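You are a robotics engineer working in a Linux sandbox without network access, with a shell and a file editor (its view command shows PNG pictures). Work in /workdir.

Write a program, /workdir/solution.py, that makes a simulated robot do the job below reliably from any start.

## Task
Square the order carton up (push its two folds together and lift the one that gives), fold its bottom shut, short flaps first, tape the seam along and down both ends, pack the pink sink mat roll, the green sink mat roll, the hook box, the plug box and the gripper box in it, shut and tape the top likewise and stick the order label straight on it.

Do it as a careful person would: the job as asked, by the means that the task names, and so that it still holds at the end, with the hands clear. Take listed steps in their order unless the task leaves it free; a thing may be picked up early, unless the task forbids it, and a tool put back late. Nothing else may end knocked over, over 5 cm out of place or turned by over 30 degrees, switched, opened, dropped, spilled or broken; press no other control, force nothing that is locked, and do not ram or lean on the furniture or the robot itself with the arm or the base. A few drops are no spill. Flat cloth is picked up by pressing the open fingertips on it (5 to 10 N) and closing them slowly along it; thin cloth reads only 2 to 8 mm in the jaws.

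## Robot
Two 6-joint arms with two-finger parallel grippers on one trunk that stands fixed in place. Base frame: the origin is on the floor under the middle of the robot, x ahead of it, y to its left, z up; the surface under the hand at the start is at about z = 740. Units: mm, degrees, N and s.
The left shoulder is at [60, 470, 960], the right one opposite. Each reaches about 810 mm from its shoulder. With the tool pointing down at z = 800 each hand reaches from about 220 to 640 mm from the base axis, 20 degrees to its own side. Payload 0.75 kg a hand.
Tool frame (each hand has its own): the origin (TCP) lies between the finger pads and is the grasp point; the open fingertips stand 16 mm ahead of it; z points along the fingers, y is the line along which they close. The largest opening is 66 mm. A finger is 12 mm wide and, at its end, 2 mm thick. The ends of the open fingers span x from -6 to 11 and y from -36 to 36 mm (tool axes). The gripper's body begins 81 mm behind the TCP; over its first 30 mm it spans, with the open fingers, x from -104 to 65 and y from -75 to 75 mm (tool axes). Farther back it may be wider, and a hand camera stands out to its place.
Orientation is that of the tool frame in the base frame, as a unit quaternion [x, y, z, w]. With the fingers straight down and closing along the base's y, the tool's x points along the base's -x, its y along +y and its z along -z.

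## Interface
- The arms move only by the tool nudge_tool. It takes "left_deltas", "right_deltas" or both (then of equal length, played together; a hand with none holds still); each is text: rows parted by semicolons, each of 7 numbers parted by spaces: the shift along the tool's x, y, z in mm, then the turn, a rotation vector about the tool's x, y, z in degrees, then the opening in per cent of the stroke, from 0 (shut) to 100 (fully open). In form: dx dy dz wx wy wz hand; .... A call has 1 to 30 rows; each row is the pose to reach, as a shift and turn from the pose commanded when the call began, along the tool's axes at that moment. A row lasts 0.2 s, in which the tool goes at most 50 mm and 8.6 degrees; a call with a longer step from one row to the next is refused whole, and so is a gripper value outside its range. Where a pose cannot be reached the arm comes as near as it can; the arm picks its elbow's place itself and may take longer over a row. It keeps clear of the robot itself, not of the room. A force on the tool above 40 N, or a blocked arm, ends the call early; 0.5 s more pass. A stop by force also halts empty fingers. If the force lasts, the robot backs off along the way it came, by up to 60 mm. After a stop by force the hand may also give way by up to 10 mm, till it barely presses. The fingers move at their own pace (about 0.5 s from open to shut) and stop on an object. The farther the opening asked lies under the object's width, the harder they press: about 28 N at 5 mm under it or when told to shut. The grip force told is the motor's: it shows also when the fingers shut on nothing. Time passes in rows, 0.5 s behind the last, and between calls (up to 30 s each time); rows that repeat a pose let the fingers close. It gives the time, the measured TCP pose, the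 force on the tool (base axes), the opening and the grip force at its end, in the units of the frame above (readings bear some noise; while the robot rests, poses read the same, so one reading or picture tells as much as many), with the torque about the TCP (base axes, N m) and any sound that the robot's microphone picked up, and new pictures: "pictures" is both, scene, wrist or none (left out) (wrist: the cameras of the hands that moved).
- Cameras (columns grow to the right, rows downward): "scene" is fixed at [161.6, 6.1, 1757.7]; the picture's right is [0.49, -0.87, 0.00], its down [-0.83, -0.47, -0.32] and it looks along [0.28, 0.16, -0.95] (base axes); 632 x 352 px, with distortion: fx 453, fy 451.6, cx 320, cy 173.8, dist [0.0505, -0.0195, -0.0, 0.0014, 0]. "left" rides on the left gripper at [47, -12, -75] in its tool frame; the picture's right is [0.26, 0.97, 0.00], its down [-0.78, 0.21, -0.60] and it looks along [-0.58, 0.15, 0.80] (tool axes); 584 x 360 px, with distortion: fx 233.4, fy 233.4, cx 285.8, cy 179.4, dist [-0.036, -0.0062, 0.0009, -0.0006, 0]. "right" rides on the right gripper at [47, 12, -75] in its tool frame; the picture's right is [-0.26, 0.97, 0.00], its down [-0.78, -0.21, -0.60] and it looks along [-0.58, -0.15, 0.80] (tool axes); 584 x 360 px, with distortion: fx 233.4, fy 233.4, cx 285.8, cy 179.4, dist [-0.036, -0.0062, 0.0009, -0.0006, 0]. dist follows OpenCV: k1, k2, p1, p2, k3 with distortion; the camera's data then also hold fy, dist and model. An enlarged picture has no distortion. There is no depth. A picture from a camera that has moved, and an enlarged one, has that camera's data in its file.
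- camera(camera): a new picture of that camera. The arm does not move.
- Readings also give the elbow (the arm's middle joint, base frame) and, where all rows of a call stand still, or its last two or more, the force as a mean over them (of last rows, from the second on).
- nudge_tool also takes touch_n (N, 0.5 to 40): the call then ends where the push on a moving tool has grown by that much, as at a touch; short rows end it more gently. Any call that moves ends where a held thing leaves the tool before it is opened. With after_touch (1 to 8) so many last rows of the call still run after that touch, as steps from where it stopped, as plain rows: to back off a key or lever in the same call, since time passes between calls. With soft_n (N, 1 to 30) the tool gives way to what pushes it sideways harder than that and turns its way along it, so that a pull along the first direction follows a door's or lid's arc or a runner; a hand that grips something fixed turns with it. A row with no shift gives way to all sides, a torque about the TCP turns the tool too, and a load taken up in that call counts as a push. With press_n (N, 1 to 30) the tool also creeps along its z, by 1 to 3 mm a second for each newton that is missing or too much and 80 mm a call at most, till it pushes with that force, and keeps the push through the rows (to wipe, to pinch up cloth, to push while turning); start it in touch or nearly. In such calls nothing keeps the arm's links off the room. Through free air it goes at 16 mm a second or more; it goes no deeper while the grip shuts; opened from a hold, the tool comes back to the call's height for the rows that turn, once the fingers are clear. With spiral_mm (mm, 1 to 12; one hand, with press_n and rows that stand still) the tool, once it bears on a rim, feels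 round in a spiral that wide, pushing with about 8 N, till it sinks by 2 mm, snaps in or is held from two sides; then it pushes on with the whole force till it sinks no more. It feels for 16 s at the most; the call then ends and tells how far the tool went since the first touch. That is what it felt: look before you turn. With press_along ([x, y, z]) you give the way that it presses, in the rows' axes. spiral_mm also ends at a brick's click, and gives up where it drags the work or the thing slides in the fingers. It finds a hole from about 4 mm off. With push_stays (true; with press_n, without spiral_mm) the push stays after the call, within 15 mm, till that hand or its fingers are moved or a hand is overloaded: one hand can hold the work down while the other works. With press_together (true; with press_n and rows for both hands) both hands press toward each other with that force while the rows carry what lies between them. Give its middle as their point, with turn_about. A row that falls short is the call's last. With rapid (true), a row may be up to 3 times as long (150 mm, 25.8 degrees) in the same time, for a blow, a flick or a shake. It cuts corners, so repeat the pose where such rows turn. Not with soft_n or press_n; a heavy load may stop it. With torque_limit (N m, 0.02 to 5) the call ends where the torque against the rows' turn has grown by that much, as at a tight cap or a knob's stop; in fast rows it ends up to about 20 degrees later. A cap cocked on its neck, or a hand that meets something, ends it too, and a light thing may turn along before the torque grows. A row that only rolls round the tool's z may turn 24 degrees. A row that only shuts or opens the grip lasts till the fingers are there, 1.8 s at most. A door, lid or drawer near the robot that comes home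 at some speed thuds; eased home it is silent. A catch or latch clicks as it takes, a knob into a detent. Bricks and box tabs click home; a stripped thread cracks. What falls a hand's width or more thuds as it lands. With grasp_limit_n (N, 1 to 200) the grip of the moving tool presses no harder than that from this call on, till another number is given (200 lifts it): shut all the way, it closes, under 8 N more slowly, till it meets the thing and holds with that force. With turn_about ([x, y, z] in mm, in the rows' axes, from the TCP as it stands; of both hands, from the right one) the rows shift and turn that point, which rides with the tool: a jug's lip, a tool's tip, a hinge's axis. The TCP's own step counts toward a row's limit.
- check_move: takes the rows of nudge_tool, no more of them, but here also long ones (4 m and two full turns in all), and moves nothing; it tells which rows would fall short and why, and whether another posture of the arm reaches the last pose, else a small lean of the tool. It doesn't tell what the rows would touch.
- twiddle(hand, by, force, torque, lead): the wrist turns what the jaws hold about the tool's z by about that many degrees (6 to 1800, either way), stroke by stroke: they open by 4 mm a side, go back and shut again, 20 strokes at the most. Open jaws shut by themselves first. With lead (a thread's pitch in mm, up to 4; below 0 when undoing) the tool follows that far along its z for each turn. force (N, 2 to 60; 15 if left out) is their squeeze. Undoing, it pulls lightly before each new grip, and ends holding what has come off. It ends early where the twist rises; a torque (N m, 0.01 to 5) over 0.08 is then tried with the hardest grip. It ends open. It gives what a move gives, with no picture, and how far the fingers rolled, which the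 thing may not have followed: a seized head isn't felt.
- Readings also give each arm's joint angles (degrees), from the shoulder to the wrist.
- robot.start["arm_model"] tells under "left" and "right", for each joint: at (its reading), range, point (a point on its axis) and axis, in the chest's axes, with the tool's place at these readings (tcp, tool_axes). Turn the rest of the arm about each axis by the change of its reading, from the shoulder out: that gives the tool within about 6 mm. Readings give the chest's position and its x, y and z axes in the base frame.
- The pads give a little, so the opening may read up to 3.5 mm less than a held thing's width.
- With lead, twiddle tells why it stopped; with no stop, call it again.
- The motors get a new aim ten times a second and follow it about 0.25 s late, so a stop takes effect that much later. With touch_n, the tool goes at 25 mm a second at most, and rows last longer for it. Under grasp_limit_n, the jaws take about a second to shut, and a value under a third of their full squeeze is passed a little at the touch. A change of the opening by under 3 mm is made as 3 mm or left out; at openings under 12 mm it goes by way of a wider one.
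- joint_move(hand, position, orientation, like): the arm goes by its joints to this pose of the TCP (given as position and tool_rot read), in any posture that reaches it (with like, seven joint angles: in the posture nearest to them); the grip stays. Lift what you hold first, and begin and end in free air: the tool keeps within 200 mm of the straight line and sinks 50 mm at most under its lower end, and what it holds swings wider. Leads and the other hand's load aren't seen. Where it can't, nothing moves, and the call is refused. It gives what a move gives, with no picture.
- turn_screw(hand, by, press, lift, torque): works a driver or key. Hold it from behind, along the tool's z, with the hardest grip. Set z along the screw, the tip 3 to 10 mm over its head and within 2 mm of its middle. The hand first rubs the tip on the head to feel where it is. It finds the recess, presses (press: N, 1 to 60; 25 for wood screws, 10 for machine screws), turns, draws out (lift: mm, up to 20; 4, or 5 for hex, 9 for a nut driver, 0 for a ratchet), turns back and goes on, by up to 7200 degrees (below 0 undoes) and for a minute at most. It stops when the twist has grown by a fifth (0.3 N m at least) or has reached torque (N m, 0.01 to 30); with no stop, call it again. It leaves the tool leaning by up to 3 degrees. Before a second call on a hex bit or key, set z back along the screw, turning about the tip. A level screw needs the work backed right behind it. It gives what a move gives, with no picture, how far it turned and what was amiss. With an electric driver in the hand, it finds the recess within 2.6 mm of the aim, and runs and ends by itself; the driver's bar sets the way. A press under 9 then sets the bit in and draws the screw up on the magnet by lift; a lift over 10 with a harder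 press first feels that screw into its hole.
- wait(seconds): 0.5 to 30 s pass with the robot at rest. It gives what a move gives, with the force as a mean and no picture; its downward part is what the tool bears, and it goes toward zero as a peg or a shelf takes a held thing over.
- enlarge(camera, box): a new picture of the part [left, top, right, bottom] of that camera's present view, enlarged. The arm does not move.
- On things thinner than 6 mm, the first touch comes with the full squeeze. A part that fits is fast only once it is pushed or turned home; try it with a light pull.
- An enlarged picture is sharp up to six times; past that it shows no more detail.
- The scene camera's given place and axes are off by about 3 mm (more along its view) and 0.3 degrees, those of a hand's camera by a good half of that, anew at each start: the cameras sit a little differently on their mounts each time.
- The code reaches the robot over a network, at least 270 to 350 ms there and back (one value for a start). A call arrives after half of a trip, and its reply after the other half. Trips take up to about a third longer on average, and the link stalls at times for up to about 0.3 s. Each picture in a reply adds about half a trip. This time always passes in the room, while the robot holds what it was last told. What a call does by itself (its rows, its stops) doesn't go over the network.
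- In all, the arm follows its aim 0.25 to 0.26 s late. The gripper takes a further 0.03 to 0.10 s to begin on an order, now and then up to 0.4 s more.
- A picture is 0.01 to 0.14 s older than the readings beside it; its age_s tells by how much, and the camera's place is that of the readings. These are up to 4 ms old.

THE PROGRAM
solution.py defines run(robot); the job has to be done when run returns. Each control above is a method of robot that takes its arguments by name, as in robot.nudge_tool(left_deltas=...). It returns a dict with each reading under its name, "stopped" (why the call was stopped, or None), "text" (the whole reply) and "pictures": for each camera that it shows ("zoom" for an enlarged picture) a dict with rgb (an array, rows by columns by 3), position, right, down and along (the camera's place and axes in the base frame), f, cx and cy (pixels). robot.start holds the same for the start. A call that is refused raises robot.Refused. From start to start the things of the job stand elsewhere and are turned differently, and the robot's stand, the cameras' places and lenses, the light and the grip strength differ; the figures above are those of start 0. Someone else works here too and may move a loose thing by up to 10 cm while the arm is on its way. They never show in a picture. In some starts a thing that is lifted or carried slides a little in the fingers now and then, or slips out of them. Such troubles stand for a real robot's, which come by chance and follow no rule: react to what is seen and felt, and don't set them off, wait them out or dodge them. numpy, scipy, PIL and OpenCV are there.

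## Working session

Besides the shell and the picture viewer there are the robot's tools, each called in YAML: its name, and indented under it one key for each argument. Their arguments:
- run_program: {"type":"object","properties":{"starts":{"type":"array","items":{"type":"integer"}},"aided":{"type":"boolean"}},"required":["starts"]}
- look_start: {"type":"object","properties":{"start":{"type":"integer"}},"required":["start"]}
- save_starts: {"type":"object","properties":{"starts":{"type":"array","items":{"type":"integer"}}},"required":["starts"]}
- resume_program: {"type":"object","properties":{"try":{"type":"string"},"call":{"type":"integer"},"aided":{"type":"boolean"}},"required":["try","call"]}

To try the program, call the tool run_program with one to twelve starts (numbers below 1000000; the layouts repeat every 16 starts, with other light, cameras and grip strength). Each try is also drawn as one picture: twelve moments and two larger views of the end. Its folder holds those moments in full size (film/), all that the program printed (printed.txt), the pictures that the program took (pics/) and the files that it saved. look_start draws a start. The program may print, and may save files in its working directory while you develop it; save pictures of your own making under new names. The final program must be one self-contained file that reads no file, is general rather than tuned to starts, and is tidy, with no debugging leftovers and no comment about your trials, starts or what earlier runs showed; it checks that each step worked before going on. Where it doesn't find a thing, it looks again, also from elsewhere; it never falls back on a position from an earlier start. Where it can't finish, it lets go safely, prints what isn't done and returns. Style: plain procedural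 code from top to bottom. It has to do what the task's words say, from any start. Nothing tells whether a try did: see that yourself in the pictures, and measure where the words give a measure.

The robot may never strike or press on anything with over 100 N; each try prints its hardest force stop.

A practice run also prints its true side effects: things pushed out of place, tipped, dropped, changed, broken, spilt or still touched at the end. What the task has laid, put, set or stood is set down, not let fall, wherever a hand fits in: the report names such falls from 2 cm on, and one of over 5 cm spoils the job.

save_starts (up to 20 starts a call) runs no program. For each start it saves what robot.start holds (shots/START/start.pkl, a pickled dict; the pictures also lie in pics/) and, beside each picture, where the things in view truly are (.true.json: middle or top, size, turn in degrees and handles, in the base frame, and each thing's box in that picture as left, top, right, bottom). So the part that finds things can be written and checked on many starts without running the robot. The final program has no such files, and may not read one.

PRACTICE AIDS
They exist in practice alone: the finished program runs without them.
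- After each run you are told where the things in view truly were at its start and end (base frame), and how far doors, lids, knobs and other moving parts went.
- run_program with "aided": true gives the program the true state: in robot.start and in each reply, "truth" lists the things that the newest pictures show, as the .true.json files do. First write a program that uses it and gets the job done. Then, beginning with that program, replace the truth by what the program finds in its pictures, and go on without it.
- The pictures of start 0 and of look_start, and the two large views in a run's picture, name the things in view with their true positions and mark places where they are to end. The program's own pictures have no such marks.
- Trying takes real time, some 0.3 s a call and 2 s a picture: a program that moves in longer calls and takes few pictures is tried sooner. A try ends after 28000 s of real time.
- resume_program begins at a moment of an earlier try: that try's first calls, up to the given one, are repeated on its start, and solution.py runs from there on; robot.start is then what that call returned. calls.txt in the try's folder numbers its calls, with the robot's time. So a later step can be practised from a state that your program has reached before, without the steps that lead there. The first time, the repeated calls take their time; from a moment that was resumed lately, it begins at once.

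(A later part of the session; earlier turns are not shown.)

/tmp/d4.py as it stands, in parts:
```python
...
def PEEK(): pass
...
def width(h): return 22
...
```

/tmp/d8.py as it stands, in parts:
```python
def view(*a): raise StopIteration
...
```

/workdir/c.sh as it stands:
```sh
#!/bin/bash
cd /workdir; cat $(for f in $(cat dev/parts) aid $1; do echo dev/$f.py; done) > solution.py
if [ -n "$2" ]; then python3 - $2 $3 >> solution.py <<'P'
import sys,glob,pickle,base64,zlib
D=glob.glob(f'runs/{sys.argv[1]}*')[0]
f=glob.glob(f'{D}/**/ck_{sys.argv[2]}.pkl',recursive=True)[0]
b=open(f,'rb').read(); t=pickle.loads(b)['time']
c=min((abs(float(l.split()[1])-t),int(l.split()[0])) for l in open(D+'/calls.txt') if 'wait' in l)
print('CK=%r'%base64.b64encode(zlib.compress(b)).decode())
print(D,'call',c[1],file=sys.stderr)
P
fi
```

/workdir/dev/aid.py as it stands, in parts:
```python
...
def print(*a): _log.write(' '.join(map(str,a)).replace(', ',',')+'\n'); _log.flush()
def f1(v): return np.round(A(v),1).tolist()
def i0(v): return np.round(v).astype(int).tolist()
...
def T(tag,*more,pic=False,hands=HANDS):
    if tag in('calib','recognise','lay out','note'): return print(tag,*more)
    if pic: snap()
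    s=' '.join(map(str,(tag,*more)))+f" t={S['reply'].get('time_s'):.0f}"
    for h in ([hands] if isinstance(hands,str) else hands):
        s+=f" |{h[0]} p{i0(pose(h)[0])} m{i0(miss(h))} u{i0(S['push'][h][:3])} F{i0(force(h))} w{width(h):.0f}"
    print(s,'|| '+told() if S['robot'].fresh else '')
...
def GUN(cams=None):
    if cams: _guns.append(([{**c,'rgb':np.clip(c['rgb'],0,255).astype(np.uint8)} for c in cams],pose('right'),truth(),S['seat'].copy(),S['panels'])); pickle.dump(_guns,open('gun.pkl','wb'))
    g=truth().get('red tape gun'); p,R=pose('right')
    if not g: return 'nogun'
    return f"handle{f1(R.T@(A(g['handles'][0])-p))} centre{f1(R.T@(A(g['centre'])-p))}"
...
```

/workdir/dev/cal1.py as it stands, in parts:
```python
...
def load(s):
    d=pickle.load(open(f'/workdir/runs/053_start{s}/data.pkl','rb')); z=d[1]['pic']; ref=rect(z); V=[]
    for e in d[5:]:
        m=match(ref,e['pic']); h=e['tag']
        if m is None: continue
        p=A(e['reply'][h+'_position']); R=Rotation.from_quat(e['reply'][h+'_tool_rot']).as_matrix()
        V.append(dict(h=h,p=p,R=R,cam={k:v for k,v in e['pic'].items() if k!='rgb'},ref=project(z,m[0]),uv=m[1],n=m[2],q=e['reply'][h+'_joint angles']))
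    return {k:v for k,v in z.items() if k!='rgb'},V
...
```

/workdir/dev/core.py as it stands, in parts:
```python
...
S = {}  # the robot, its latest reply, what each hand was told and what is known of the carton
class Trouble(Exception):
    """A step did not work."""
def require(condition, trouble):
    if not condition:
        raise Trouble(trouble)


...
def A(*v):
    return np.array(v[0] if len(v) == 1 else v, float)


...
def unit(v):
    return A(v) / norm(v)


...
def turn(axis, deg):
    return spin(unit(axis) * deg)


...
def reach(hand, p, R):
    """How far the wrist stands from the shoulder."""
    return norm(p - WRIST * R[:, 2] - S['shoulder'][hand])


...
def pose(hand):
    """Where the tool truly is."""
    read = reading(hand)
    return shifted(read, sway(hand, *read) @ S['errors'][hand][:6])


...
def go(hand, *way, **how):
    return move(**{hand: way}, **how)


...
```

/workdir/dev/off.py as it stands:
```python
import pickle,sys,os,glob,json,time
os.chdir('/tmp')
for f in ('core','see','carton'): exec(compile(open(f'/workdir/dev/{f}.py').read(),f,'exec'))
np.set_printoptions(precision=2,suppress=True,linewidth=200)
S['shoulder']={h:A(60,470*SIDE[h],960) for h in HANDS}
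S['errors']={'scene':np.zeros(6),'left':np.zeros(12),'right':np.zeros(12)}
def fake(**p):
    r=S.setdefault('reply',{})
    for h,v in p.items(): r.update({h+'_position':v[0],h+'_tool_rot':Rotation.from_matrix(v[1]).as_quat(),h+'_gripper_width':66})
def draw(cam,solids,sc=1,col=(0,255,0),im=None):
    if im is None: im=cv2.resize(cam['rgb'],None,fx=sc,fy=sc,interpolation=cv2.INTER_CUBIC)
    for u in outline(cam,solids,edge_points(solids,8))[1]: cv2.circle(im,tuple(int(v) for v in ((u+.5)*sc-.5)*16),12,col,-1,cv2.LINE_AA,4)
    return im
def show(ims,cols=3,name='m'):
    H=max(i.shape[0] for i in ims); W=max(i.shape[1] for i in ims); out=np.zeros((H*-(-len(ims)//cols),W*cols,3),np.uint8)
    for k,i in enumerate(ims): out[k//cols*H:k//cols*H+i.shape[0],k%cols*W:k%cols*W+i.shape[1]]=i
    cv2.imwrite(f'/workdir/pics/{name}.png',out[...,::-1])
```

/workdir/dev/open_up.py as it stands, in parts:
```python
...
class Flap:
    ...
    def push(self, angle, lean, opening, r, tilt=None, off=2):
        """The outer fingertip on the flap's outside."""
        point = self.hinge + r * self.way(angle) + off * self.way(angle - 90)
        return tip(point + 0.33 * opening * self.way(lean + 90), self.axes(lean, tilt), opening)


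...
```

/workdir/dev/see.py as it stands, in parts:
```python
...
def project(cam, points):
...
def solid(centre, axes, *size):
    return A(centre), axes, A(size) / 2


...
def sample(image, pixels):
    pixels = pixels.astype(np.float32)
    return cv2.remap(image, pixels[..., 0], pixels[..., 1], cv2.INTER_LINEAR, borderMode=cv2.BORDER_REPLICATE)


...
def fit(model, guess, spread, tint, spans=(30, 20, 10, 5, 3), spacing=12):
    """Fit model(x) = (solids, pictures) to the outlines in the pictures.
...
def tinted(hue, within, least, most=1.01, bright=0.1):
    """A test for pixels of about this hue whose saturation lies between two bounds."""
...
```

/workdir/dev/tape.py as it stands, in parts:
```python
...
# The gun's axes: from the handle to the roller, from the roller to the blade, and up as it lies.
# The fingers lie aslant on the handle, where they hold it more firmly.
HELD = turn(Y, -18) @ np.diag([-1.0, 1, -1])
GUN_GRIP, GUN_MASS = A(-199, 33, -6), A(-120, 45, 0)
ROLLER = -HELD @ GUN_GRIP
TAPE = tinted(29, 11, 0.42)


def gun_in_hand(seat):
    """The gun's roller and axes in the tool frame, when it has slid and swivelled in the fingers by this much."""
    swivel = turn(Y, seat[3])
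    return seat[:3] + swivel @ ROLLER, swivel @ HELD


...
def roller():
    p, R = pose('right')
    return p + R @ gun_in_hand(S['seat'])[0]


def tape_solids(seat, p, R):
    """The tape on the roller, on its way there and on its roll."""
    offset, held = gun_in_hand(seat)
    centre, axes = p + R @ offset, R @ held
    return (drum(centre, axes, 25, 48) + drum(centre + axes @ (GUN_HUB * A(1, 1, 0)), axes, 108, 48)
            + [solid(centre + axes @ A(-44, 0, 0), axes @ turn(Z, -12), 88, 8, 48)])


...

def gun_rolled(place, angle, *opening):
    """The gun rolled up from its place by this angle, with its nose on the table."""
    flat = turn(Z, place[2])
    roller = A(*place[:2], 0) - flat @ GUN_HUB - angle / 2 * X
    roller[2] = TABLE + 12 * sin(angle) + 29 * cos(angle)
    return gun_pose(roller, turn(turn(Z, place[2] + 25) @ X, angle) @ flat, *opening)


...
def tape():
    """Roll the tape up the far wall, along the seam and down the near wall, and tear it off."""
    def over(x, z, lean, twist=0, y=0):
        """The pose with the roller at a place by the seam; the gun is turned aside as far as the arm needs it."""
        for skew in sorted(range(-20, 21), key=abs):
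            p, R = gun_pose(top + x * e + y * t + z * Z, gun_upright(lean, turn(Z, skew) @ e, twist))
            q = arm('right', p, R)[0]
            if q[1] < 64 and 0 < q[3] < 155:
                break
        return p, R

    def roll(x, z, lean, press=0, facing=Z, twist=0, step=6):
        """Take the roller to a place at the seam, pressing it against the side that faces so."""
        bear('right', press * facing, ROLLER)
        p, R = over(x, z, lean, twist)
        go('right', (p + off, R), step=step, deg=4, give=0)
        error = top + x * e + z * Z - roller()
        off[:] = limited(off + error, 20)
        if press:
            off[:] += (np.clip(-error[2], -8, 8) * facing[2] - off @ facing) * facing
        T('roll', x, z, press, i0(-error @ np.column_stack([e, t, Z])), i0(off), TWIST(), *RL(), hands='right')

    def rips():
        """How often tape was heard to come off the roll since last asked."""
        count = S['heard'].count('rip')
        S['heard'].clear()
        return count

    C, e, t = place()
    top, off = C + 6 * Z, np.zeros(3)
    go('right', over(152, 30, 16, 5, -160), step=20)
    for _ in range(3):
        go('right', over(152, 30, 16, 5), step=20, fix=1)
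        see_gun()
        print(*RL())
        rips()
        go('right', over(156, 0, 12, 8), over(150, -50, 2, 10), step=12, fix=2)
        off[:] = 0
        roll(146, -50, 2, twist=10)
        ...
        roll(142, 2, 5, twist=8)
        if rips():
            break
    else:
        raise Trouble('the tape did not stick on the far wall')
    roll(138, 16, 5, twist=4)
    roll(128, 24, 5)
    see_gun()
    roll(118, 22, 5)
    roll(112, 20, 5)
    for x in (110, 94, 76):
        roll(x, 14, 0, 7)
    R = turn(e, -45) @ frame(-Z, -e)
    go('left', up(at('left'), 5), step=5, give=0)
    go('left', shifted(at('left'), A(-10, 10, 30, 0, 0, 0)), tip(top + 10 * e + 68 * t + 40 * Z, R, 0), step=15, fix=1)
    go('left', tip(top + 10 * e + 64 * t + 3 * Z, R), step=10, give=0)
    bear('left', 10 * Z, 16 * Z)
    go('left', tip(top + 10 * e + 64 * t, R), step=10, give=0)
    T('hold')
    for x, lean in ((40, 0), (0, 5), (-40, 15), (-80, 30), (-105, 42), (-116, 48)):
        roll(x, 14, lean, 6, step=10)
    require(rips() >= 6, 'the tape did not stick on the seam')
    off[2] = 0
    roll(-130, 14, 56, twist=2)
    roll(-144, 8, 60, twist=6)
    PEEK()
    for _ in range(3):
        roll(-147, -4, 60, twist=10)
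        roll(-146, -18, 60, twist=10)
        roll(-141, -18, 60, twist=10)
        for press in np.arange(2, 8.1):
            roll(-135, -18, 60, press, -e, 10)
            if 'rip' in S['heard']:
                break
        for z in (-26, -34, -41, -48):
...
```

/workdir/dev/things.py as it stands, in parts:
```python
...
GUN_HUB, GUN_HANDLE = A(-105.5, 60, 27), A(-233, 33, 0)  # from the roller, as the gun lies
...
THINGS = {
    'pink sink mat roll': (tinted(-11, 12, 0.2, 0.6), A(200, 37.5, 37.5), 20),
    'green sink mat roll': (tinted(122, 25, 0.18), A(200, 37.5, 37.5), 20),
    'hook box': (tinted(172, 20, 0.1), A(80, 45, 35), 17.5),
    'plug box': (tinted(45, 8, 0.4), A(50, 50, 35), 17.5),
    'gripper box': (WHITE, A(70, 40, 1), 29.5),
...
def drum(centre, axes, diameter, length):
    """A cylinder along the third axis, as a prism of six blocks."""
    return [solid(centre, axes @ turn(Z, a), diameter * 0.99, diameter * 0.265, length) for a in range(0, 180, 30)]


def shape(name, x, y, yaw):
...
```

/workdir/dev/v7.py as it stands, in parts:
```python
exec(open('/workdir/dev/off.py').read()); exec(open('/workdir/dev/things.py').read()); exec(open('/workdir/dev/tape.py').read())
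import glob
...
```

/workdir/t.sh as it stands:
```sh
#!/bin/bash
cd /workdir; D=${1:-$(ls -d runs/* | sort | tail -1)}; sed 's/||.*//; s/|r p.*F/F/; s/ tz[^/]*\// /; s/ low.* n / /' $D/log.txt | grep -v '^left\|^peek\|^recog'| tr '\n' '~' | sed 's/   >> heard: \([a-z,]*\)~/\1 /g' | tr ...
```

```bash
cd /workdir; ./t.sh
```

```text
note hover 120 [[468,-403,769]]
note hover 45 [[468,-403,769]]
gun t=378 |l p[410,-17,944] m[2,1,1] u[-8,4,-28] F[1,0,14] w65 F[3,0,4] w22 
gun up t=390 |l p[410,-17,944] m[2,1,1] u[-8,4,-28] F[1,0,15] w65 F[1,-1,-8] w22 
note seat [-9.1,1.2,0.1,4.7] [[131,167],[53,83]] handle[27.5,8.8,-1.1] centre[-64.1,25.2,-19.2]
true [148,24,29] [2.2,-1.7]
MISS right [-3.  0. 28.  1. -2.  0.] [20. 11. -8.] time_s: 401.9
MISS right [-3.  0. 26.  1. -1.  0.] [ 10.   6. -10.] time_s: 403.0
roll 146 -50 0 [2,-2,-32] [-1,2,20] 0.12 q4=103 true [142,4,-80] [0.4,8.6] t=404 F[28,16,-11] w22 
roll 142 -50 0 [3,1,-21] [-2,0,20] 0.06 q4=101 true [139,10,-70] [0.7,8.7] t=406 F[24,12,-14] w22 
   >> stopped in row 2 (right hand): the force on the tool passed its limit at 40 N (the readings are from after the stop); the co
STOP stopped in row 2 (right hand): the force on the tool passed its limit at 40 N (the readings are from after the stop); the com
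roll 136 -50 2.0 [-1,1,-32] [0,0,20] 0.09 q4=101 true [133,14,-82] [1.5,8.3] t=407 F[-9,-5,-4] w22 
roll 136 -50 2.5 [-4,7,38] [-1,-7,-18] -0.54 q4=101 true [132,24,-12] [1.2,4.2] t=410 F[12,6,-6] w22 
roll 136 -50 3.0 [-4,4,6] [-1,-8,-18] -0.56 q4=106 true [133,23,-45] [1.7,3.0] t=412 F[8,4,-3] w22 
roll 136 -50 3.5 [-5,1,3] [-1,-8,-18] -0.64 q4=106 true [132,23,-47] [2.3,2.6] t=413 F[8,3,-3] w22 
roll 136 -50 4.0 [-5,1,3] [-1,-7,-18] -0.62 q4=106 true [132,21,-47] [2.1,3.2] t=414 F[8,2,-3] w22 
roll 136 -50 4.5 [-8,1,2] [-1,-7,-17] -0.72 q4=106 true [133,21,-50] [2.1,3.1] t=415 F[4,0,-4] w22 
roll 136 -50 5.0 [-10,1,3] [-1,-7,-17] -0.72 q4=106 true [133,21,-49] [2.3,3.2] t=416 F[-2,-6,-5] w22 
roll 136 -50 5.5 [-12,1,3] [-1,-6,-16] -0.66 q4=106 true [134,22,-50] [2.4,3.2] t=417 F[-1,-3,-5] w22 
roll 136 -50 6.0 [-14,2,5] [-1,-6,-16] -0.74 q4=106 true [133,25,-48] [2.9,2.7] t=418 F[-1,-4,-4] w22 
roll 136 -42 6.0 [-17,5,3] [-1,-8,-13] -0.70 q4=105 true [133,24,-42] [2.8,3.3] t=420 F[5,-1,-7] w23 
roll 136 -30 6.0 [-20,5,9] [-1,-8,-14] -0.52 q4=104 true [132,28,-24] [3.6,2.2] t=421 F[3,0,-7] w23 
roll 136 -18 6.0 [-22,3,3] [-1,-7,-11] -0.57 q4=102 true [133,26,-19] [3.5,2.8] t=422 F[4,-1,-7] w23 
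roll 136 -7 6.0 [-22,3,4] [-1,-7,-11] -0.60 q4=101 true [134,27,-7] [3.7,2.8] t=424 F[4,0,-8] w23 
roll 142 2 0 [8,5,21] [-7,-4,-18] 0.10 q4=101 true [146,47,20] [2.6,-4.6] t=425 F[2,0,-7] w22 
MISS right [  2.   4. -23.  -2.   3.   1.] [11.  6. -3.] time_s: 426.6
MISS right [  3.   3. -15.  -1.   1.  -0.] [ 4.  2. -2.] time_s: 427.6
note seat [-11.9,-0.3,0.3,16.0] [[59,102],[33,75]] handle[23.5,6.3,-4.5] centre[-70.1,22.9,-7.7]
true [146,43,43] [3.3,-6.6]
MISS right [  0.   1. -20.  -0.  -0.   0.] [-12.  -7.  -6.] time_s: 431.3
roll 146 -50 0 [2,0,1] [-2,0,-1] 0.10 q4=82 true [145,4,-47] [-0.3,10.1] t=434 F[13,7,-5] w22 
roll 142 -50 0 [1,1,-1] [-3,-1,0] 0.08 q4=82 true [139,4,-48] [-0.1,10.3] t=436 F[14,7,-4] w22 
roll 136 -50 2.0 [-5,0,1] [0,-1,-1] -0.47 q4=83 true [131,6,-47] [-0.0,9.7] t=437 F[16,7,-5] w22 
roll 136 -50 2.5 [-8,-2,1] [0,0,-1] -0.54 q4=83 true [131,7,-49] [0.7,9.2] t=438 F[0,-2,-7] w22 
roll 136 -50 3.0 [-8,3,10] [0,-3,-12] -0.30 q4=83 true [130,11,-39] [0.5,8.5] t=439 F[-8,-6,-5] w22 
roll 136 -50 3.5 [-9,3,-1] [-1,-5,-11] -0.61 q4=84 true [132,9,-50] [0.6,9.0] t=440 F[10,2,-2] w22 
roll 136 -50 4.0 [-12,1,-6] [-1,-6,-5] -0.65 q4=85 true [132,12,-56] [1.1,8.0] t=442 F[13,6,-3] w22 
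roll 136 -50 4.5 [-16,1,-1] [-1,-7,-4] -0.61 q4=84 true [133,12,-52] [1.1,8.0] t=443 F[4,0,-8] w22 
roll 136 -50 5.0 [-18,0,-1] [-1,-7,-3] -0.66 q4=84 true [133,13,-54] [1.5,7.4] t=444 F[17,6,-3] w22 
roll 136 -50 5.5 [-21,-1,-1] [-1,-6,-1] -0.75 q4=84 true [133,13,-54] [2.0,7.4] t=445 F[5,-1,-6] w23 
roll 136 -50 6.0 [-22,0,0] [-1,-5,-1] -0.73 q4=84 true [134,11,-53] [1.6,8.0] t=446 F[5,0,-6] w23 
roll 136 -42 6.0 [-23,3,7] [-1,-6,-6] -0.68 q4=83 true [131,18,-38] [2.1,6.9] t=447 F[-2,-3,-8] w23 
roll 136 -30 6.0 [-26,3,-3] [-1,-7,-3] -0.76 q4=82 true [132,18,-37] [2.2,6.9] t=448 F[8,1,-7] w23 
roll 136 -18 6.0 [-28,2,3] [-1,-6,-4] -0.76 q4=80 true [130,17,-20] [2.5,6.9] t=450 F[0,-2,-7] w23 
roll 136 -7 6.0 [-28,1,6] [-1,-5,-6] -0.61 q4=78 true [131,16,-5] [2.5,6.9] t=451 F[-6,-6,-7] w23 
roll 142 2 0 [0,-3,3] [1,3,-3] 0.11 q4=81 true [139,35,1] [2.2,-1.3] t=452 F[13,7,-2] w22 
note seat [-15.4,-0.0,1.7,26.9] [[58,106],[60,98]] handle[19.2,7.5,-7.2] centre[-73.8,23.8,5.9]
true [147,45,37] [2.7,-5.5]
REACH right 595
REACH right 596
REACH right 598
REACH right 600
MISS right [-3. -1. 34.  3. -5.  1.] [-10.  -4.  -5.] time_s: 458.6
REACH right 600
MISS right [-6. -4. 33.  1. -2.  0.] [20. 12. -5.] time_s: 459.9
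REACH right 600
REACH right 601
roll 146 -50 0 [2,0,6] [-2,0,-6] 0.09 q4=61 true [145,14,-46] [-2.5,7.2] t=462 F[12,7,-3] w22 
REACH right 598
REACH right 596
roll 142 -50 0 [1,2,-1] [-4,-2,-5] 0.09 q4=64 true [138,16,-53] [-1.2,7.5] t=463 F[14,8,-3] w22 
REACH right 594
roll 136 -50 2.0 [-5,-1,1] [0,-1,-6] -0.50 q4=65 true [132,15,-52] [0.1,7.1] t=464 F[16,8,-2] w22 
REACH right 595
roll 136 -50 2.5 [-6,0,12] [0,-1,-18] -0.50 q4=65 true [131,18,-40] [0.7,6.0] t=466 F[-8,-5,-8] w22 
roll 136 -50 3.0 [-6,3,11] [0,-3,-19] -0.35 q4=65 true [132,20,-41] [0.5,5.9] t=467 F[3,0,0] w22 
roll 136 -50 3.5 [-8,1,-8] [0,-3,-11] -0.62 q4=66 true [133,19,-61] [0.8,6.0] t=468 F[-5,-4,-5] w22 
roll 136 -50 4.0 [-11,1,7] [0,-3,-17] -0.61 q4=65 true [131,21,-46] [0.5,5.4] t=470 F[-8,-8,-6] w22 
roll 136 -50 4.5 [-12,1,-9] [-1,-5,-8] -0.75 q4=66 true [132,22,-63] [0.5,5.4] t=471 F[4,0,-3] w22 
roll 136 -50 5.0 [-17,-1,-4] [0,-4,-4] -0.67 q4=65 true [133,22,-60] [0.8,5.4] t=472 F[2,-2,-7] w22 
REACH right 594
roll 136 -50 5.5 [-17,1,11] [0,-4,-13] -0.56 q4=64 true [133,26,-46] [1.4,4.2] t=473 F[-4,-5,-6] w22 
roll 136 -50 6.0 [-22,2,-4] [-1,-4,-7] -0.69 q4=65 true [130,26,-61] [1.1,4.8] t=474 F[11,4,-4] w23 
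REACH right 595
roll 136 -42 6.0 [-24,3,1] [-1,-5,-6] -0.69 q4=65 true [132,27,-49] [1.5,4.2] t=476 F[-2,-3,-6] w23 
REACH right 596
REACH right 596
REACH right 597
roll 136 -30 6.0 [-25,1,11] [0,-4,-11] -0.64 q4=62 true [133,26,-27] [0.8,4.0] t=477 F[-3,-4,-8] w23 
REACH right 597
REACH right 596
roll 136 -18 6.0 [-26,2,-2] [-1,-4,-6] -0.68 q4=61 true [133,27,-29] [-1.4,4.1] t=478 F[16,6,-2] w23 
REACH right 600
REACH right 604
REACH right 608
roll 136 -7 6.0 [-41,-8,-19] [0,2,6] -0.67 q4=59 true [133,23,-41] [3.1,5.1] t=480 F[-3,-4,-5] w24 
REACH right 607
REACH right 606
REACH right 605
REACH right 604
roll 142 2 0 [1,-6,0] [0,6,0] 0.10 q4=61 true [143,46,-7] [2.9,-4.9] t=482 F[2,0,-6] w22 
the tape did not stick on the far wall
```

```bash
cd /workdir; cat > /tmp/g2.py <<'P'
exec(open('/workdir/dev/off.py').read())
for f in ('calib','things','tape'): exec(open(f'/workdir/dev/{f}.py').read())
def setg(th,g):
    global HELD,GUN_GRIP,ROLLER
    HELD=turn(Y,th)@np.diag([-1.,1,-1]); GUN_GRIP=A(g); ROLLER=-HELD@GUN_GRIP
def solids(seat,p,R):
    offset,held=gun_in_hand(seat); c,ax=p+R@offset,R@held
    return tape_solids(seat,p,R)+[solid(c+ax@GUN_HANDLE,ax,126,22,38)]
def trueroller(tr,n):
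    g=tr['red tape gun']; cen,h=A(g['centre']),A(g['handles'][0]); d=unit(cen-h); n=unit(n-(n@d)*d)
    u=turn(n,-np.degrees(np.arctan2(18,88.5)))@d; return cen+141.5*u-51*np.cross(n,u)
RED=THINGS['tape gun'][0]
for run,th,g in (('078',0,(-188,33,-4)),('079',-18,(-199,33,-6))):
  setg(th,g); G=pickle.load(open(f'/workdir/runs/{run}_start0/gun.pkl','rb'))
  for k,(cams,(p,R),tr,seat,pan) in enumerate(G):
    cams=[{**c,'hiding':c['hiding']+pan} for c in cams[:2]]; out=[]
    for sol,tint in ((tape_solids,TAPE),(solids,lambda im:TAPE(im)|RED(im)),(solids,lambda im:tinted(29,11,.6)(im)|RED(im))):
        x,found=fit(lambda x:(sol(x,p,R),cams),seat,(4,2,2,5),tint,spans=(40,25,15,8,4),spacing=5)
        o,h=gun_in_hand(x); r=p+R@o; out.append(f"{np.round(x,1)} err{np.round(r+A(7.5,-1.3,0)-trueroller(tr,R@h[:,2])).astype(int)} {found.ravel()}")
    print(run,k,*out,sep=' | ')
P
python3 /tmp/g2.py | sed 's/  */ /g'
```

```text
078 | 0 | [-5.2 -0.2 2. 2.9] err[ 5 -3 -2] [131. 241. 48. 86.] | [-5.3 -0.3 1.8 2.9] err[ 5 -3 -2] [159. 240. 49. 86.] | [-5.3 -0.3 0. 3.5] err[ 5 -3 -2] [122. 175. 43. 92.]
078 | 1 | [-5.3 -0.2 2.8 4.7] err[ 4 3 -4] [20. 66. 42. 93.] | [-5.6 -0.1 1.9 2.8] err[ 3 -4 -4] [43. 69. 52. 94.] | [-6.1 0.2 1.7 2.7] err[ 3 -4 -4] [34. 68. 50. 94.]
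078 | 2 | [-4.1 0.4 6.2 7.7] err[2 1 0] [ 53. 143. 16. 83.] | [-6.8 0.4 1.3 8.7] err[ 2 -1 -2] [ 66. 125. 18. 80.] | [-6.7 0.3 0.9 8.8] err[ 1 -1 -2] [ 79. 114. 12. 80.]
078 | 3 | [-6.8 1.4 3.6 7. ] err[ 6 -4 -3] [18. 46. 47. 74.] | [-8.9 0.5 3.6 7.2] err[ 5 -4 -5] [27. 47. 42. 66.] | [-8.3 -0.1 2.3 7.6] err[ 4 -4 -4] [39. 55. 46. 75.]
078 | 4 | [-4.9 -0. 6.1 3.1] err[ 2 -11 -1] [ 8. 30. 0. 24.] | [-5.4 -0.4 7.1 9.1] err[ 4 8 -3] [18. 45. 0. 15.] | [-5. -0.5 7.1 8.9] err[ 4 7 -2] [16. 44. 0. 15.]
078 | 5 | [-3.8 0.4 6.8 7.5] err[7 3 0] [0. 2. 0. 0.] | [-7.1 1.9 6.3 11.4] err[11 13 -2] [16. 19. 0. 0.] | [-7.1 1.9 6.3 11.4] err[11 13 -2] [16. 19. 0. 0.]
078 | 6 | [-6.9 -0.2 4.1 8.2] err[ 8 -2 6] [59. 81. 0. 0.] | [-7. -0.2 4.2 8.1] err[ 8 -2 6] [58. 86. 0. 0.] | [-7. -0.4 4.1 8.2] err[ 8 -2 6] [60. 86. 0. 0.]
079 | 0 | [-9.1 1.2 0.3 4.6] err[ 5 -6 -2] [128. 169. 54. 83.] | [-9.1 1.2 0.3 4.6] err[ 5 -6 -2] [133. 175. 53. 83.] | [-9.1 1.2 0.2 4.7] err[ 5 -6 -2] [137. 175. 42. 83.]
079 | 1 | [-12. -0.3 0.3 16. ] err[ 6 -1 -1] [ 60. 102. 32. 75.] | [-12. -0.3 0.4 16. ] err[ 6 -1 -1] [ 60. 103. 35. 75.] | [-11.7 -0.3 0.5 16.1] err[ 6 -1 -1] [ 60. 103. 31. 73.]
079 | 2 | [-15.4 -0. 1.7 26.9] err[ 6 0 -1] [ 57. 106. 60. 98.] | [-15.5 -0. 1.2 27. ] err[ 6 -1 -1] [ 55. 106. 63. 98.] | [-15.7 -0. -0.1 27.3] err[ 6 -1 -1] [ 64. 104. 52. 98.]
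```

```bash
cd /workdir; cat > /tmp/g3.py <<'P'
exec(open('/tmp/g2.py').read().split("for run,th")[0])
setg(0,(-188,33,-4)); G=pickle.load(open(f'/workdir/runs/078_start0/gun.pkl','rb')); ims=[]
for k in (0,1,2):
    cams,(p,R),tr,seat,pan=G[k]; cams=[{**c,'hiding':c['hiding']+pan} for c in cams[:2]]
    x,found=fit(lambda x:(solids(x,p,R),cams),seat,(4,2,2,5),lambda im:tinted(29,11,.6)(im)|RED(im),spans=(40,25,15,8,4),spacing=5)
    for c in cams:
        sc=1 if c['name']=='scene' else 2
        im=draw(c,solids(x,p,R),sc); m=project(c,p+R@A(-120,0,0))*sc; a=np.clip(m-180,0,A(im.shape[1::-1])-352).astype(int)
        ims.append(im[a[1]:a[1]+352,a[0]:a[0]+352])
show(ims[::2]+ims[1::2],3)
P
python3 /tmp/g3.py
```

```text
(no output)
```

View /workdir/pics/m.png

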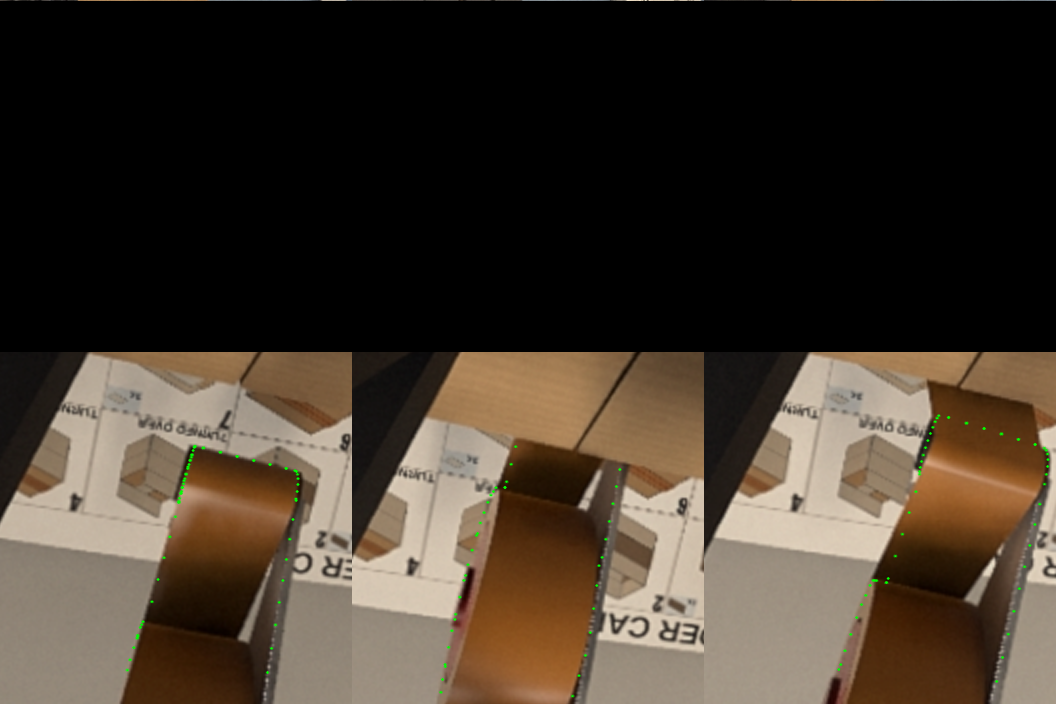

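```bash
cd /workdir; cat > /tmp/g4.py <<'P'
exec(open('/tmp/g2.py').read().split("for run,th")[0])
ims=[]
for f in ('207_zoom','211_right'):
    j=json.load(open(f'/workdir/runs/076_start0/pics/{f}.json')); rgb=cv2.imread(f'/workdir/runs/076_start0/pics/{f}.png')[...,::-1].copy()
    cam={**j,'rgb':rgb,**{k:A(j[k]) for k in ('position','right','down','along')}}
    if f=='207_zoom':
      for z in (793,):
        u,v=np.meshgrid(np.arange(-200,40,.4),np.arange(130,-30,-.4)); M=turn(Z,2)
        hub=A(468,-403,0)+M@A(141.5-105.5,9,0)
        P=hub+(u[...,None]+105.5)*M[:,0]+(v[...,None]-60)*M[:,1]+z*Z
        im=sample(rgb,project(cam,P))
        for a in range(-200,40,20): cv2.line(im,(int((a+200)/.4),0),(int((a+200)/.4),8 if a else 400),(0,255,0))
        for b in range(-20,130,20): cv2.line(im,(0,int((130-b)/.4)),(8 if b else 600,int((130-b)/.4)),(0,255,0))
        ims.append(im)
    else: ims.append(rgb)
show(ims,2)
P
python3 /tmp/g4.py
```

```text
(no output)
```

View /workdir/pics/m.png

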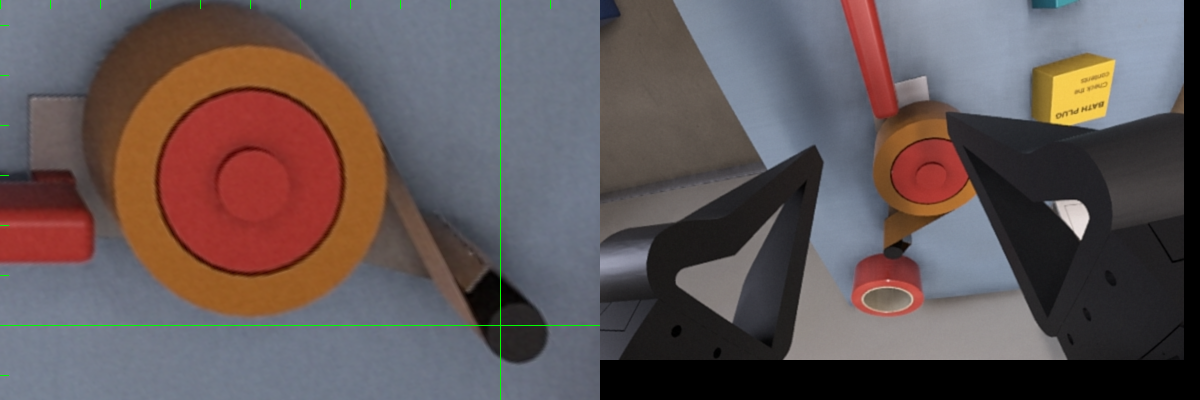

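```bash
cd /workdir; python3 - <<'P'
s=open('dev/tape.py').read()
s=s.replace("[solid(centre + axes @ A(-44, 0, 0), axes @ turn(Z, -12), 88, 8, 48)]","[solid(centre + axes @ A(-34, 39, 0), axes @ turn(Z, -62), 100, 1, 48)]")
open('dev/tape.py','w').write(s)
P
python3 /tmp/g2.py | sed 's/  */ /g'; sed -i 's/A(im.shape\[1::-1\])-352/A(im.shape[1::-1])-340/; s/+352/+340/g; s/m-180/m-170/' /tmp/g3.py; sed -i 's/for k in (0,1,2)/for k in (0,1,2,3)/; s/1::2\],3)/1::2],4)/' /tmp/g3.py; python3 /tmp/g3.py
```

```text
078 | 0 | [-5.2 -0.3 1.6 3. ] err[ 5 -3 -2] [102. 226. 88. 127.] | [-5.2 -0.3 1.3 3.1] err[ 5 -3 -2] [139. 218. 88. 127.] | [-5.2 -0.3 0.8 3.2] err[ 5 -3 -2] [131. 183. 87. 133.]
078 | 1 | [-5.1 0.9 2.8 3. ] err[ 4 -3 -3] [ 39. 57. 66. 115.] | [-5.5 -0. 2.3 3.1] err[ 3 -2 -4] [ 57. 74. 70. 114.] | [-6. 0.3 2.3 3.1] err[ 3 -2 -4] [ 34. 74. 72. 115.]
078 | 2 | [-8.1 1.5 0.8 8.9] err[ 3 -1 -3] [ 99. 182. 68. 124.] | [-7.9 1.3 0.6 8.9] err[ 3 -1 -3] [ 73. 127. 67. 124.] | [-7.8 1.4 0.4 9. ] err[ 3 -1 -3] [ 88. 118. 66. 123.]
078 | 3 | [-5.7 0.4 2.1 7.4] err[ 5 -4 -2] [ 16. 48. 102. 130.] | [-7. -0.9 2.7 7.3] err[ 3 -4 -3] [ 24. 48. 95. 123.] | [-6.9 -1. 1.9 7.6] err[ 3 -4 -3] [ 31. 49. 107. 128.]
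078 | 4 | [-4.6 -0. 6.2 2.7] err[ 2 -12 -1] [ 6. 30. 2. 16.] | [-4. -1. 6.5 2.9] err[ 1 -11 0] [17. 28. 2. 17.] | [-5. -0.5 7.1 8.9] err[ 4 7 -2] [16. 44. 0. 6.]
078 | 5 | [-3.8 0.4 6.8 7.5] err[7 3 0] [0. 2. 0. 0.] | [-7.1 1.9 6.3 11.4] err[11 13 -2] [16. 19. 0. 0.] | [-7.1 1.9 6.3 11.4] err[11 13 -2] [16. 19. 0. 0.]
078 | 6 | [-6.5 -1.5 3. 9.3] err[7 0 4] [88. 96. 0. 0.] | [-6.1 -1.2 3.2 9.2] err[6 0 5] [ 78. 100. 0. 0.] | [-6.1 -1.2 3.2 9. ] err[ 6 -1 5] [ 76. 100. 0. 0.]
079 | 0 | [-7. 0.6 1.2 4.5] err[ 4 -6 0] [ 98. 145. 74. 122.] | [-6.6 0.6 1.1 4.6] err[ 4 -6 1] [103. 152. 71. 122.] | [-8.9 1. 0.4 4.6] err[ 5 -6 -1] [102. 151. 67. 124.]
079 | 1 | [-11.9 -0.3 0.4 15.9] err[ 6 -2 -1] [ 63. 108. 75. 113.] | [-11.9 -0.3 0.3 16. ] err[ 6 -1 -1] [ 65. 109. 75. 113.] | [-11.8 -0.2 0.3 16. ] err[ 6 -1 -1] [ 69. 109. 77. 113.]
079 | 2 | [-15.6 0. 0.8 27.1] err[ 6 -1 -1] [ 60. 110. 89. 137.] | [-15.7 0. 0.3 27.2] err[ 6 -1 -1] [ 69. 110. 98. 137.] | [-15.7 0. 0.2 27.2] err[ 6 -1 -1] [ 69. 108. 92. 137.]
```

View /workdir/pics/m.png

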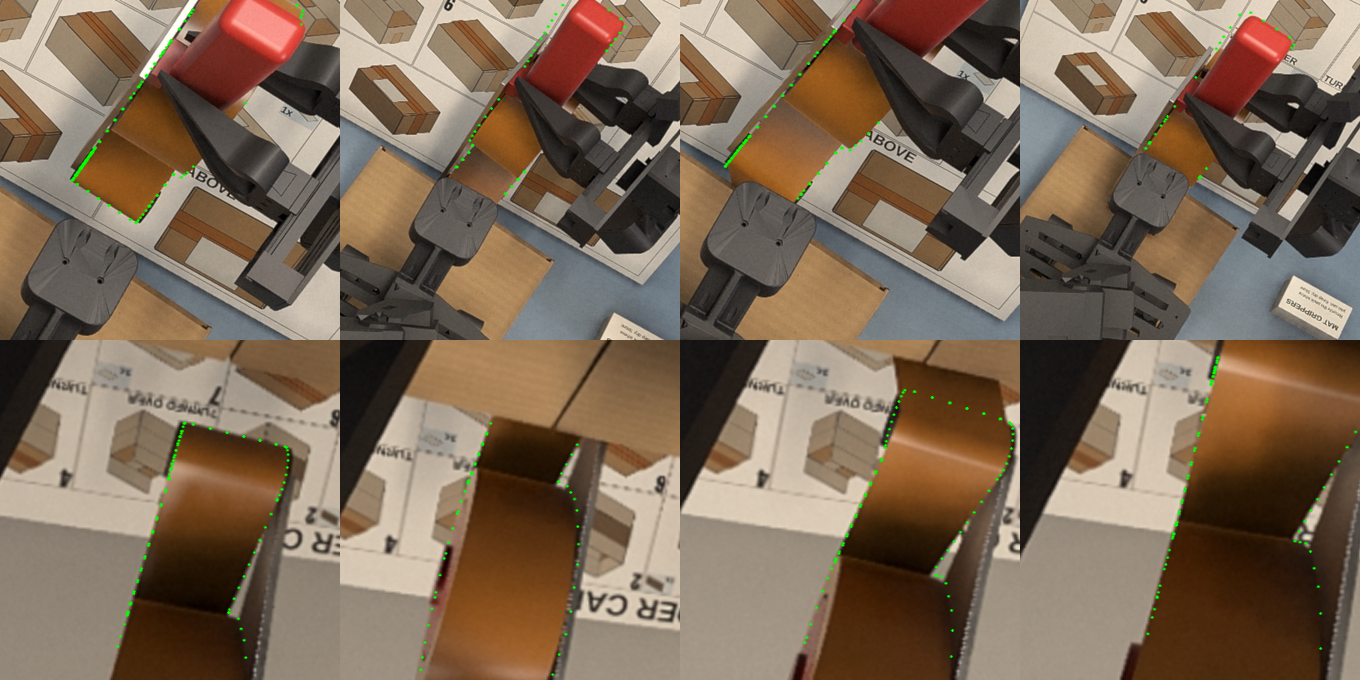

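```bash
cd /workdir; python3 - <<'P'
s=open('dev/tape.py').read()
s=s.replace("# The fingers lie aslant on the handle, where they hold it more firmly.\n","").replace("turn(Y, -18)","turn(Y, -10)").replace("A(-199, 33, -6)","A(-192, 33, -4)")
s=s.replace('TAPE = tinted(29, 11, 0.42)\n','')
a=s.index("def tape_solids"); b=s.index("def gun_rolled")
s=s[:a]+'''def gun_solids(seat, p, R):
    """The handle, and the tape on its roll, on its way to the roller and on the roller."""
    offset, held = gun_in_hand(seat)
    centre, axes = p + R @ offset, R @ held
    return (drum(centre, axes, 25, 48) + drum(centre + axes @ (GUN_HUB * A(1, 1, 0)), axes, 108, 48)
            + [solid(centre + axes @ A(-34, 39, 0), axes @ turn(Z, -62), 100, 1, 48), solid(centre + axes @ GUN_HANDLE, axes, 126, 22, 38)])


def see_gun():
    """Measure how the gun sits in the fingers; it swivels there a little at every push."""
    def tint(rgb):
        return tinted(29, 11, 0.55)(rgb) | THINGS['tape gun'][0](rgb)

    p, R = pose('right')
    cams = [{**cam, 'hiding': cam['hiding'] + S['panels']} for cam in (view('scene', (roller() + p) / 2, 130), view('left'))]
    seat, found = fit(lambda x: (gun_solids(x, p, R), cams), S['seat'], (4, 2, 2, 5), tint, spans=(40, 25, 15, 8, 4), spacing=5)
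    T('note', 'seat', f1(seat), i0(found), GUN(cams))
    require(width('right') > 17, 'the tape gun slipped from the fingers')
    if found[:, 0].sum() > max(40, 0.4 * found[:, 1].sum()):
        S['seat'] = seat


'''+s[b:]
s=s.replace("if q[1] < 64 and 0 < q[3] < 155:","if q[1] < 62 and reach('right', p, R) < 560 and 0 < q[3] < 155:")
s=s.replace("def roll(x, z, lean, press=0, facing=Z, twist=0, step=6):","def roll(x, z, lean, press=0, facing=Z, twist=0, y=0, step=6):").replace("p, R = over(x, z, lean, twist)","p, R = over(x, z, lean, twist, y)").replace("error = top + x * e + z * Z - roller()","error = top + x * e + y * t + z * Z - roller()")
a=s.index("    go('right', over(152, 30, 16, 5, -160)"); b=s.index("    roll(118, 22, 5)")
s=s[:a]+'''    go('right', over(152, 30, 16, 0, -160), over(152, 30, 16), step=20, fix=1)
    see_gun()
    for press, y in ((5, -6), (5.5, -11), (6, -1), (6, -6)):
        go('right', over(154, 0, 10), over(148, -50, 2, 0, y), step=12, fix=1)
        see_gun()
        off[:] = 0
        rips()
        roll(145, -50, 2, y=y)
        roll(142, -50, 2, y=y)
        roll(136, -50, 2, 2, e, y=y)
        off[:] -= 6 * t
        for z in (-50, -50, -40, -28, -16, -6):
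            roll(136, z, 2, press, e, y=y)
        off[:] = 0
        roll(142, 2, 5, y=y)
        if rips():
            break
    else:
        raise Trouble('the tape did not stick on the far wall')
    roll(138, 16, 5, y=-6)
    roll(128, 24, 5, y=-6)
    see_gun()
'''+s[b:]
s=s.replace("    roll(-144, 8, 60, twist=6)\n    PEEK()\n","    roll(-144, 8, 60, twist=6)\n    see_gun()\n")
open('dev/tape.py','w').write(s)
P
./c.sh e44 076_start0 c0
```

```text
runs/076_start0 call 172
```

resume_program:
  try: "076_start0"
  call: 172
  aided: true

```text
start 0: the program ran to its end; ended at 527 s after 104 calls; force stops 0; side effects: none; picture: runs/080_start0/film.png
truly, at the start (base frame, mm): sink mat roll middle [434.0, 317.0, 760.0], turned -169.0 degrees; order carton inside top [395.0, 120.0, 828.0], turned -90.0 degrees; sink mat roll middle [459.0, 410.0, 760.0], turned 176.0 degrees; hook box middle [349.0, -274.0, 757.0], turned 10.0 degrees; plug box middle [463.0, -256.0, 757.0], turned -83.0 degrees; gripper box middle [543.0, -245.0, 755.0], turned 88.0 degrees; order label middle [657.0, 324.0, 815.0], turned -77.0 degrees; order carton left bottom flap middle [350.0, 155.0, 749.0], turned to 0.0 degrees (shut 90.0, open 0.0); order carton back bottom flap middle [346.0, -50.0, 752.0], turned to 0.0 degrees (shut 90.0, open 0.0); order carton left wall middle [440.0, 155.0, 749.0], turned to 2.0 degrees (shut 90.0, open 0.0); order carton front bottom flap middle [346.0, 120.0, 742.0], turned to 0.0 degrees (shut 90.0, open 0.0); order carton back wall middle [440.0, -50.0, 752.0], turned to 178.0 degrees (shut 90.0, open 0.0); order carton left top flap middle [530.0, 155.0, 749.0], turned to 0.0 degrees (shut 90.0, open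 0.0); order carton front top flap middle [534.0, 120.0, 742.0], turned to 0.0 degrees (shut 90.0, open 0.0); order carton back top flap middle [534.0, -50.0, 752.0], turned to 0.0 degrees (shut 90.0, open 0.0); stock tape roll middle [430.0, 530.0, 764.0], turned -90.0 degrees
truly, at the end (base frame, mm): order carton middle [418.0, 70.0, 876.0], turned 173.0 degrees; sink mat roll middle [434.0, 317.0, 760.0], turned -169.0 degrees; order carton inside top [407.0, -16.0, 921.0], turned 173.0 degrees; sink mat roll middle [459.0, 410.0, 760.0], turned 176.0 degrees; hook box middle [349.0, -274.0, 757.0], turned 10.0 degrees; plug box middle [463.0, -256.0, 757.0], turned -83.0 degrees; gripper box middle [543.0, -245.0, 755.0], turned 88.0 degrees; order label middle [657.0, 324.0, 815.0], turned -77.0 degrees; order carton left bottom flap middle [485.0, -25.0, 923.0], turned to 90.0 degrees (shut 90.0, open 0.0); order carton left wall middle [528.0, -31.0, 876.0], turned to 89.5 degrees (shut 90.0, open 0.0); order carton front bottom flap middle [413.0, 27.0, 927.0], turned to 90.3 degrees (shut 90.0, open 0.0); leaflet middle [720.0, -24.0, 873.0], turned -93.0 degrees; order carton back bottom flap middle [401.0, -59.0, 927.0], turned to 90.2 degrees (shut 90.0, open 0.0); order carton left top flap middle [528.0, -31.0, 787.0], turned to -0.0 degrees (shut 90.0, open 0.0); order carton right bottom flap middle [329.0, -7.0, 923.0], turned to 90.0 degrees (shut 90.0, open 0.0); order carton front top flap middle [418.0, 69.0, 783.0], turned to 2.1 degrees (shut 90.0, open 0.0)
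truly, parts that move: order carton left bottom flap turns from 90 (shut) to 0 (open) degrees: 0 at the start, 0 to 90 on the way, 90 at the end; order carton back bottom flap turns from 90 (shut) to 0 (open) degrees: 0 at the start, 0 to 90.3 on the way, 90.2 at the end; order carton left wall turns from 90 (shut) to 0 (open) degrees: 2 at the start, 2 to 89.5 on the way, 89.5 at the end; order carton front bottom flap turns from 90 (shut) to 0 (open) degrees: 0 at the start, 0 to 90.3 on the way, 90.3 at the end; order carton back wall turns from 90 (shut) to 0 (open) degrees: 178 at the start, 90.5 to 178 on the way, 90.5 at the end; order carton left top flap turns from 90 (shut) to 0 (open) degrees: 0 at the start, 0 to 0 on the way, -0 at the end; order carton front top flap turns from 90 (shut) to 0 (open) degrees: 0 at the start, 0 to 2.1 on the way, 2.1 at the end; order carton back top flap turns from 90 (shut) to 0 (open) degrees: 0 at the start, -3.3 to 0 on the way, -3.3 at the end
```

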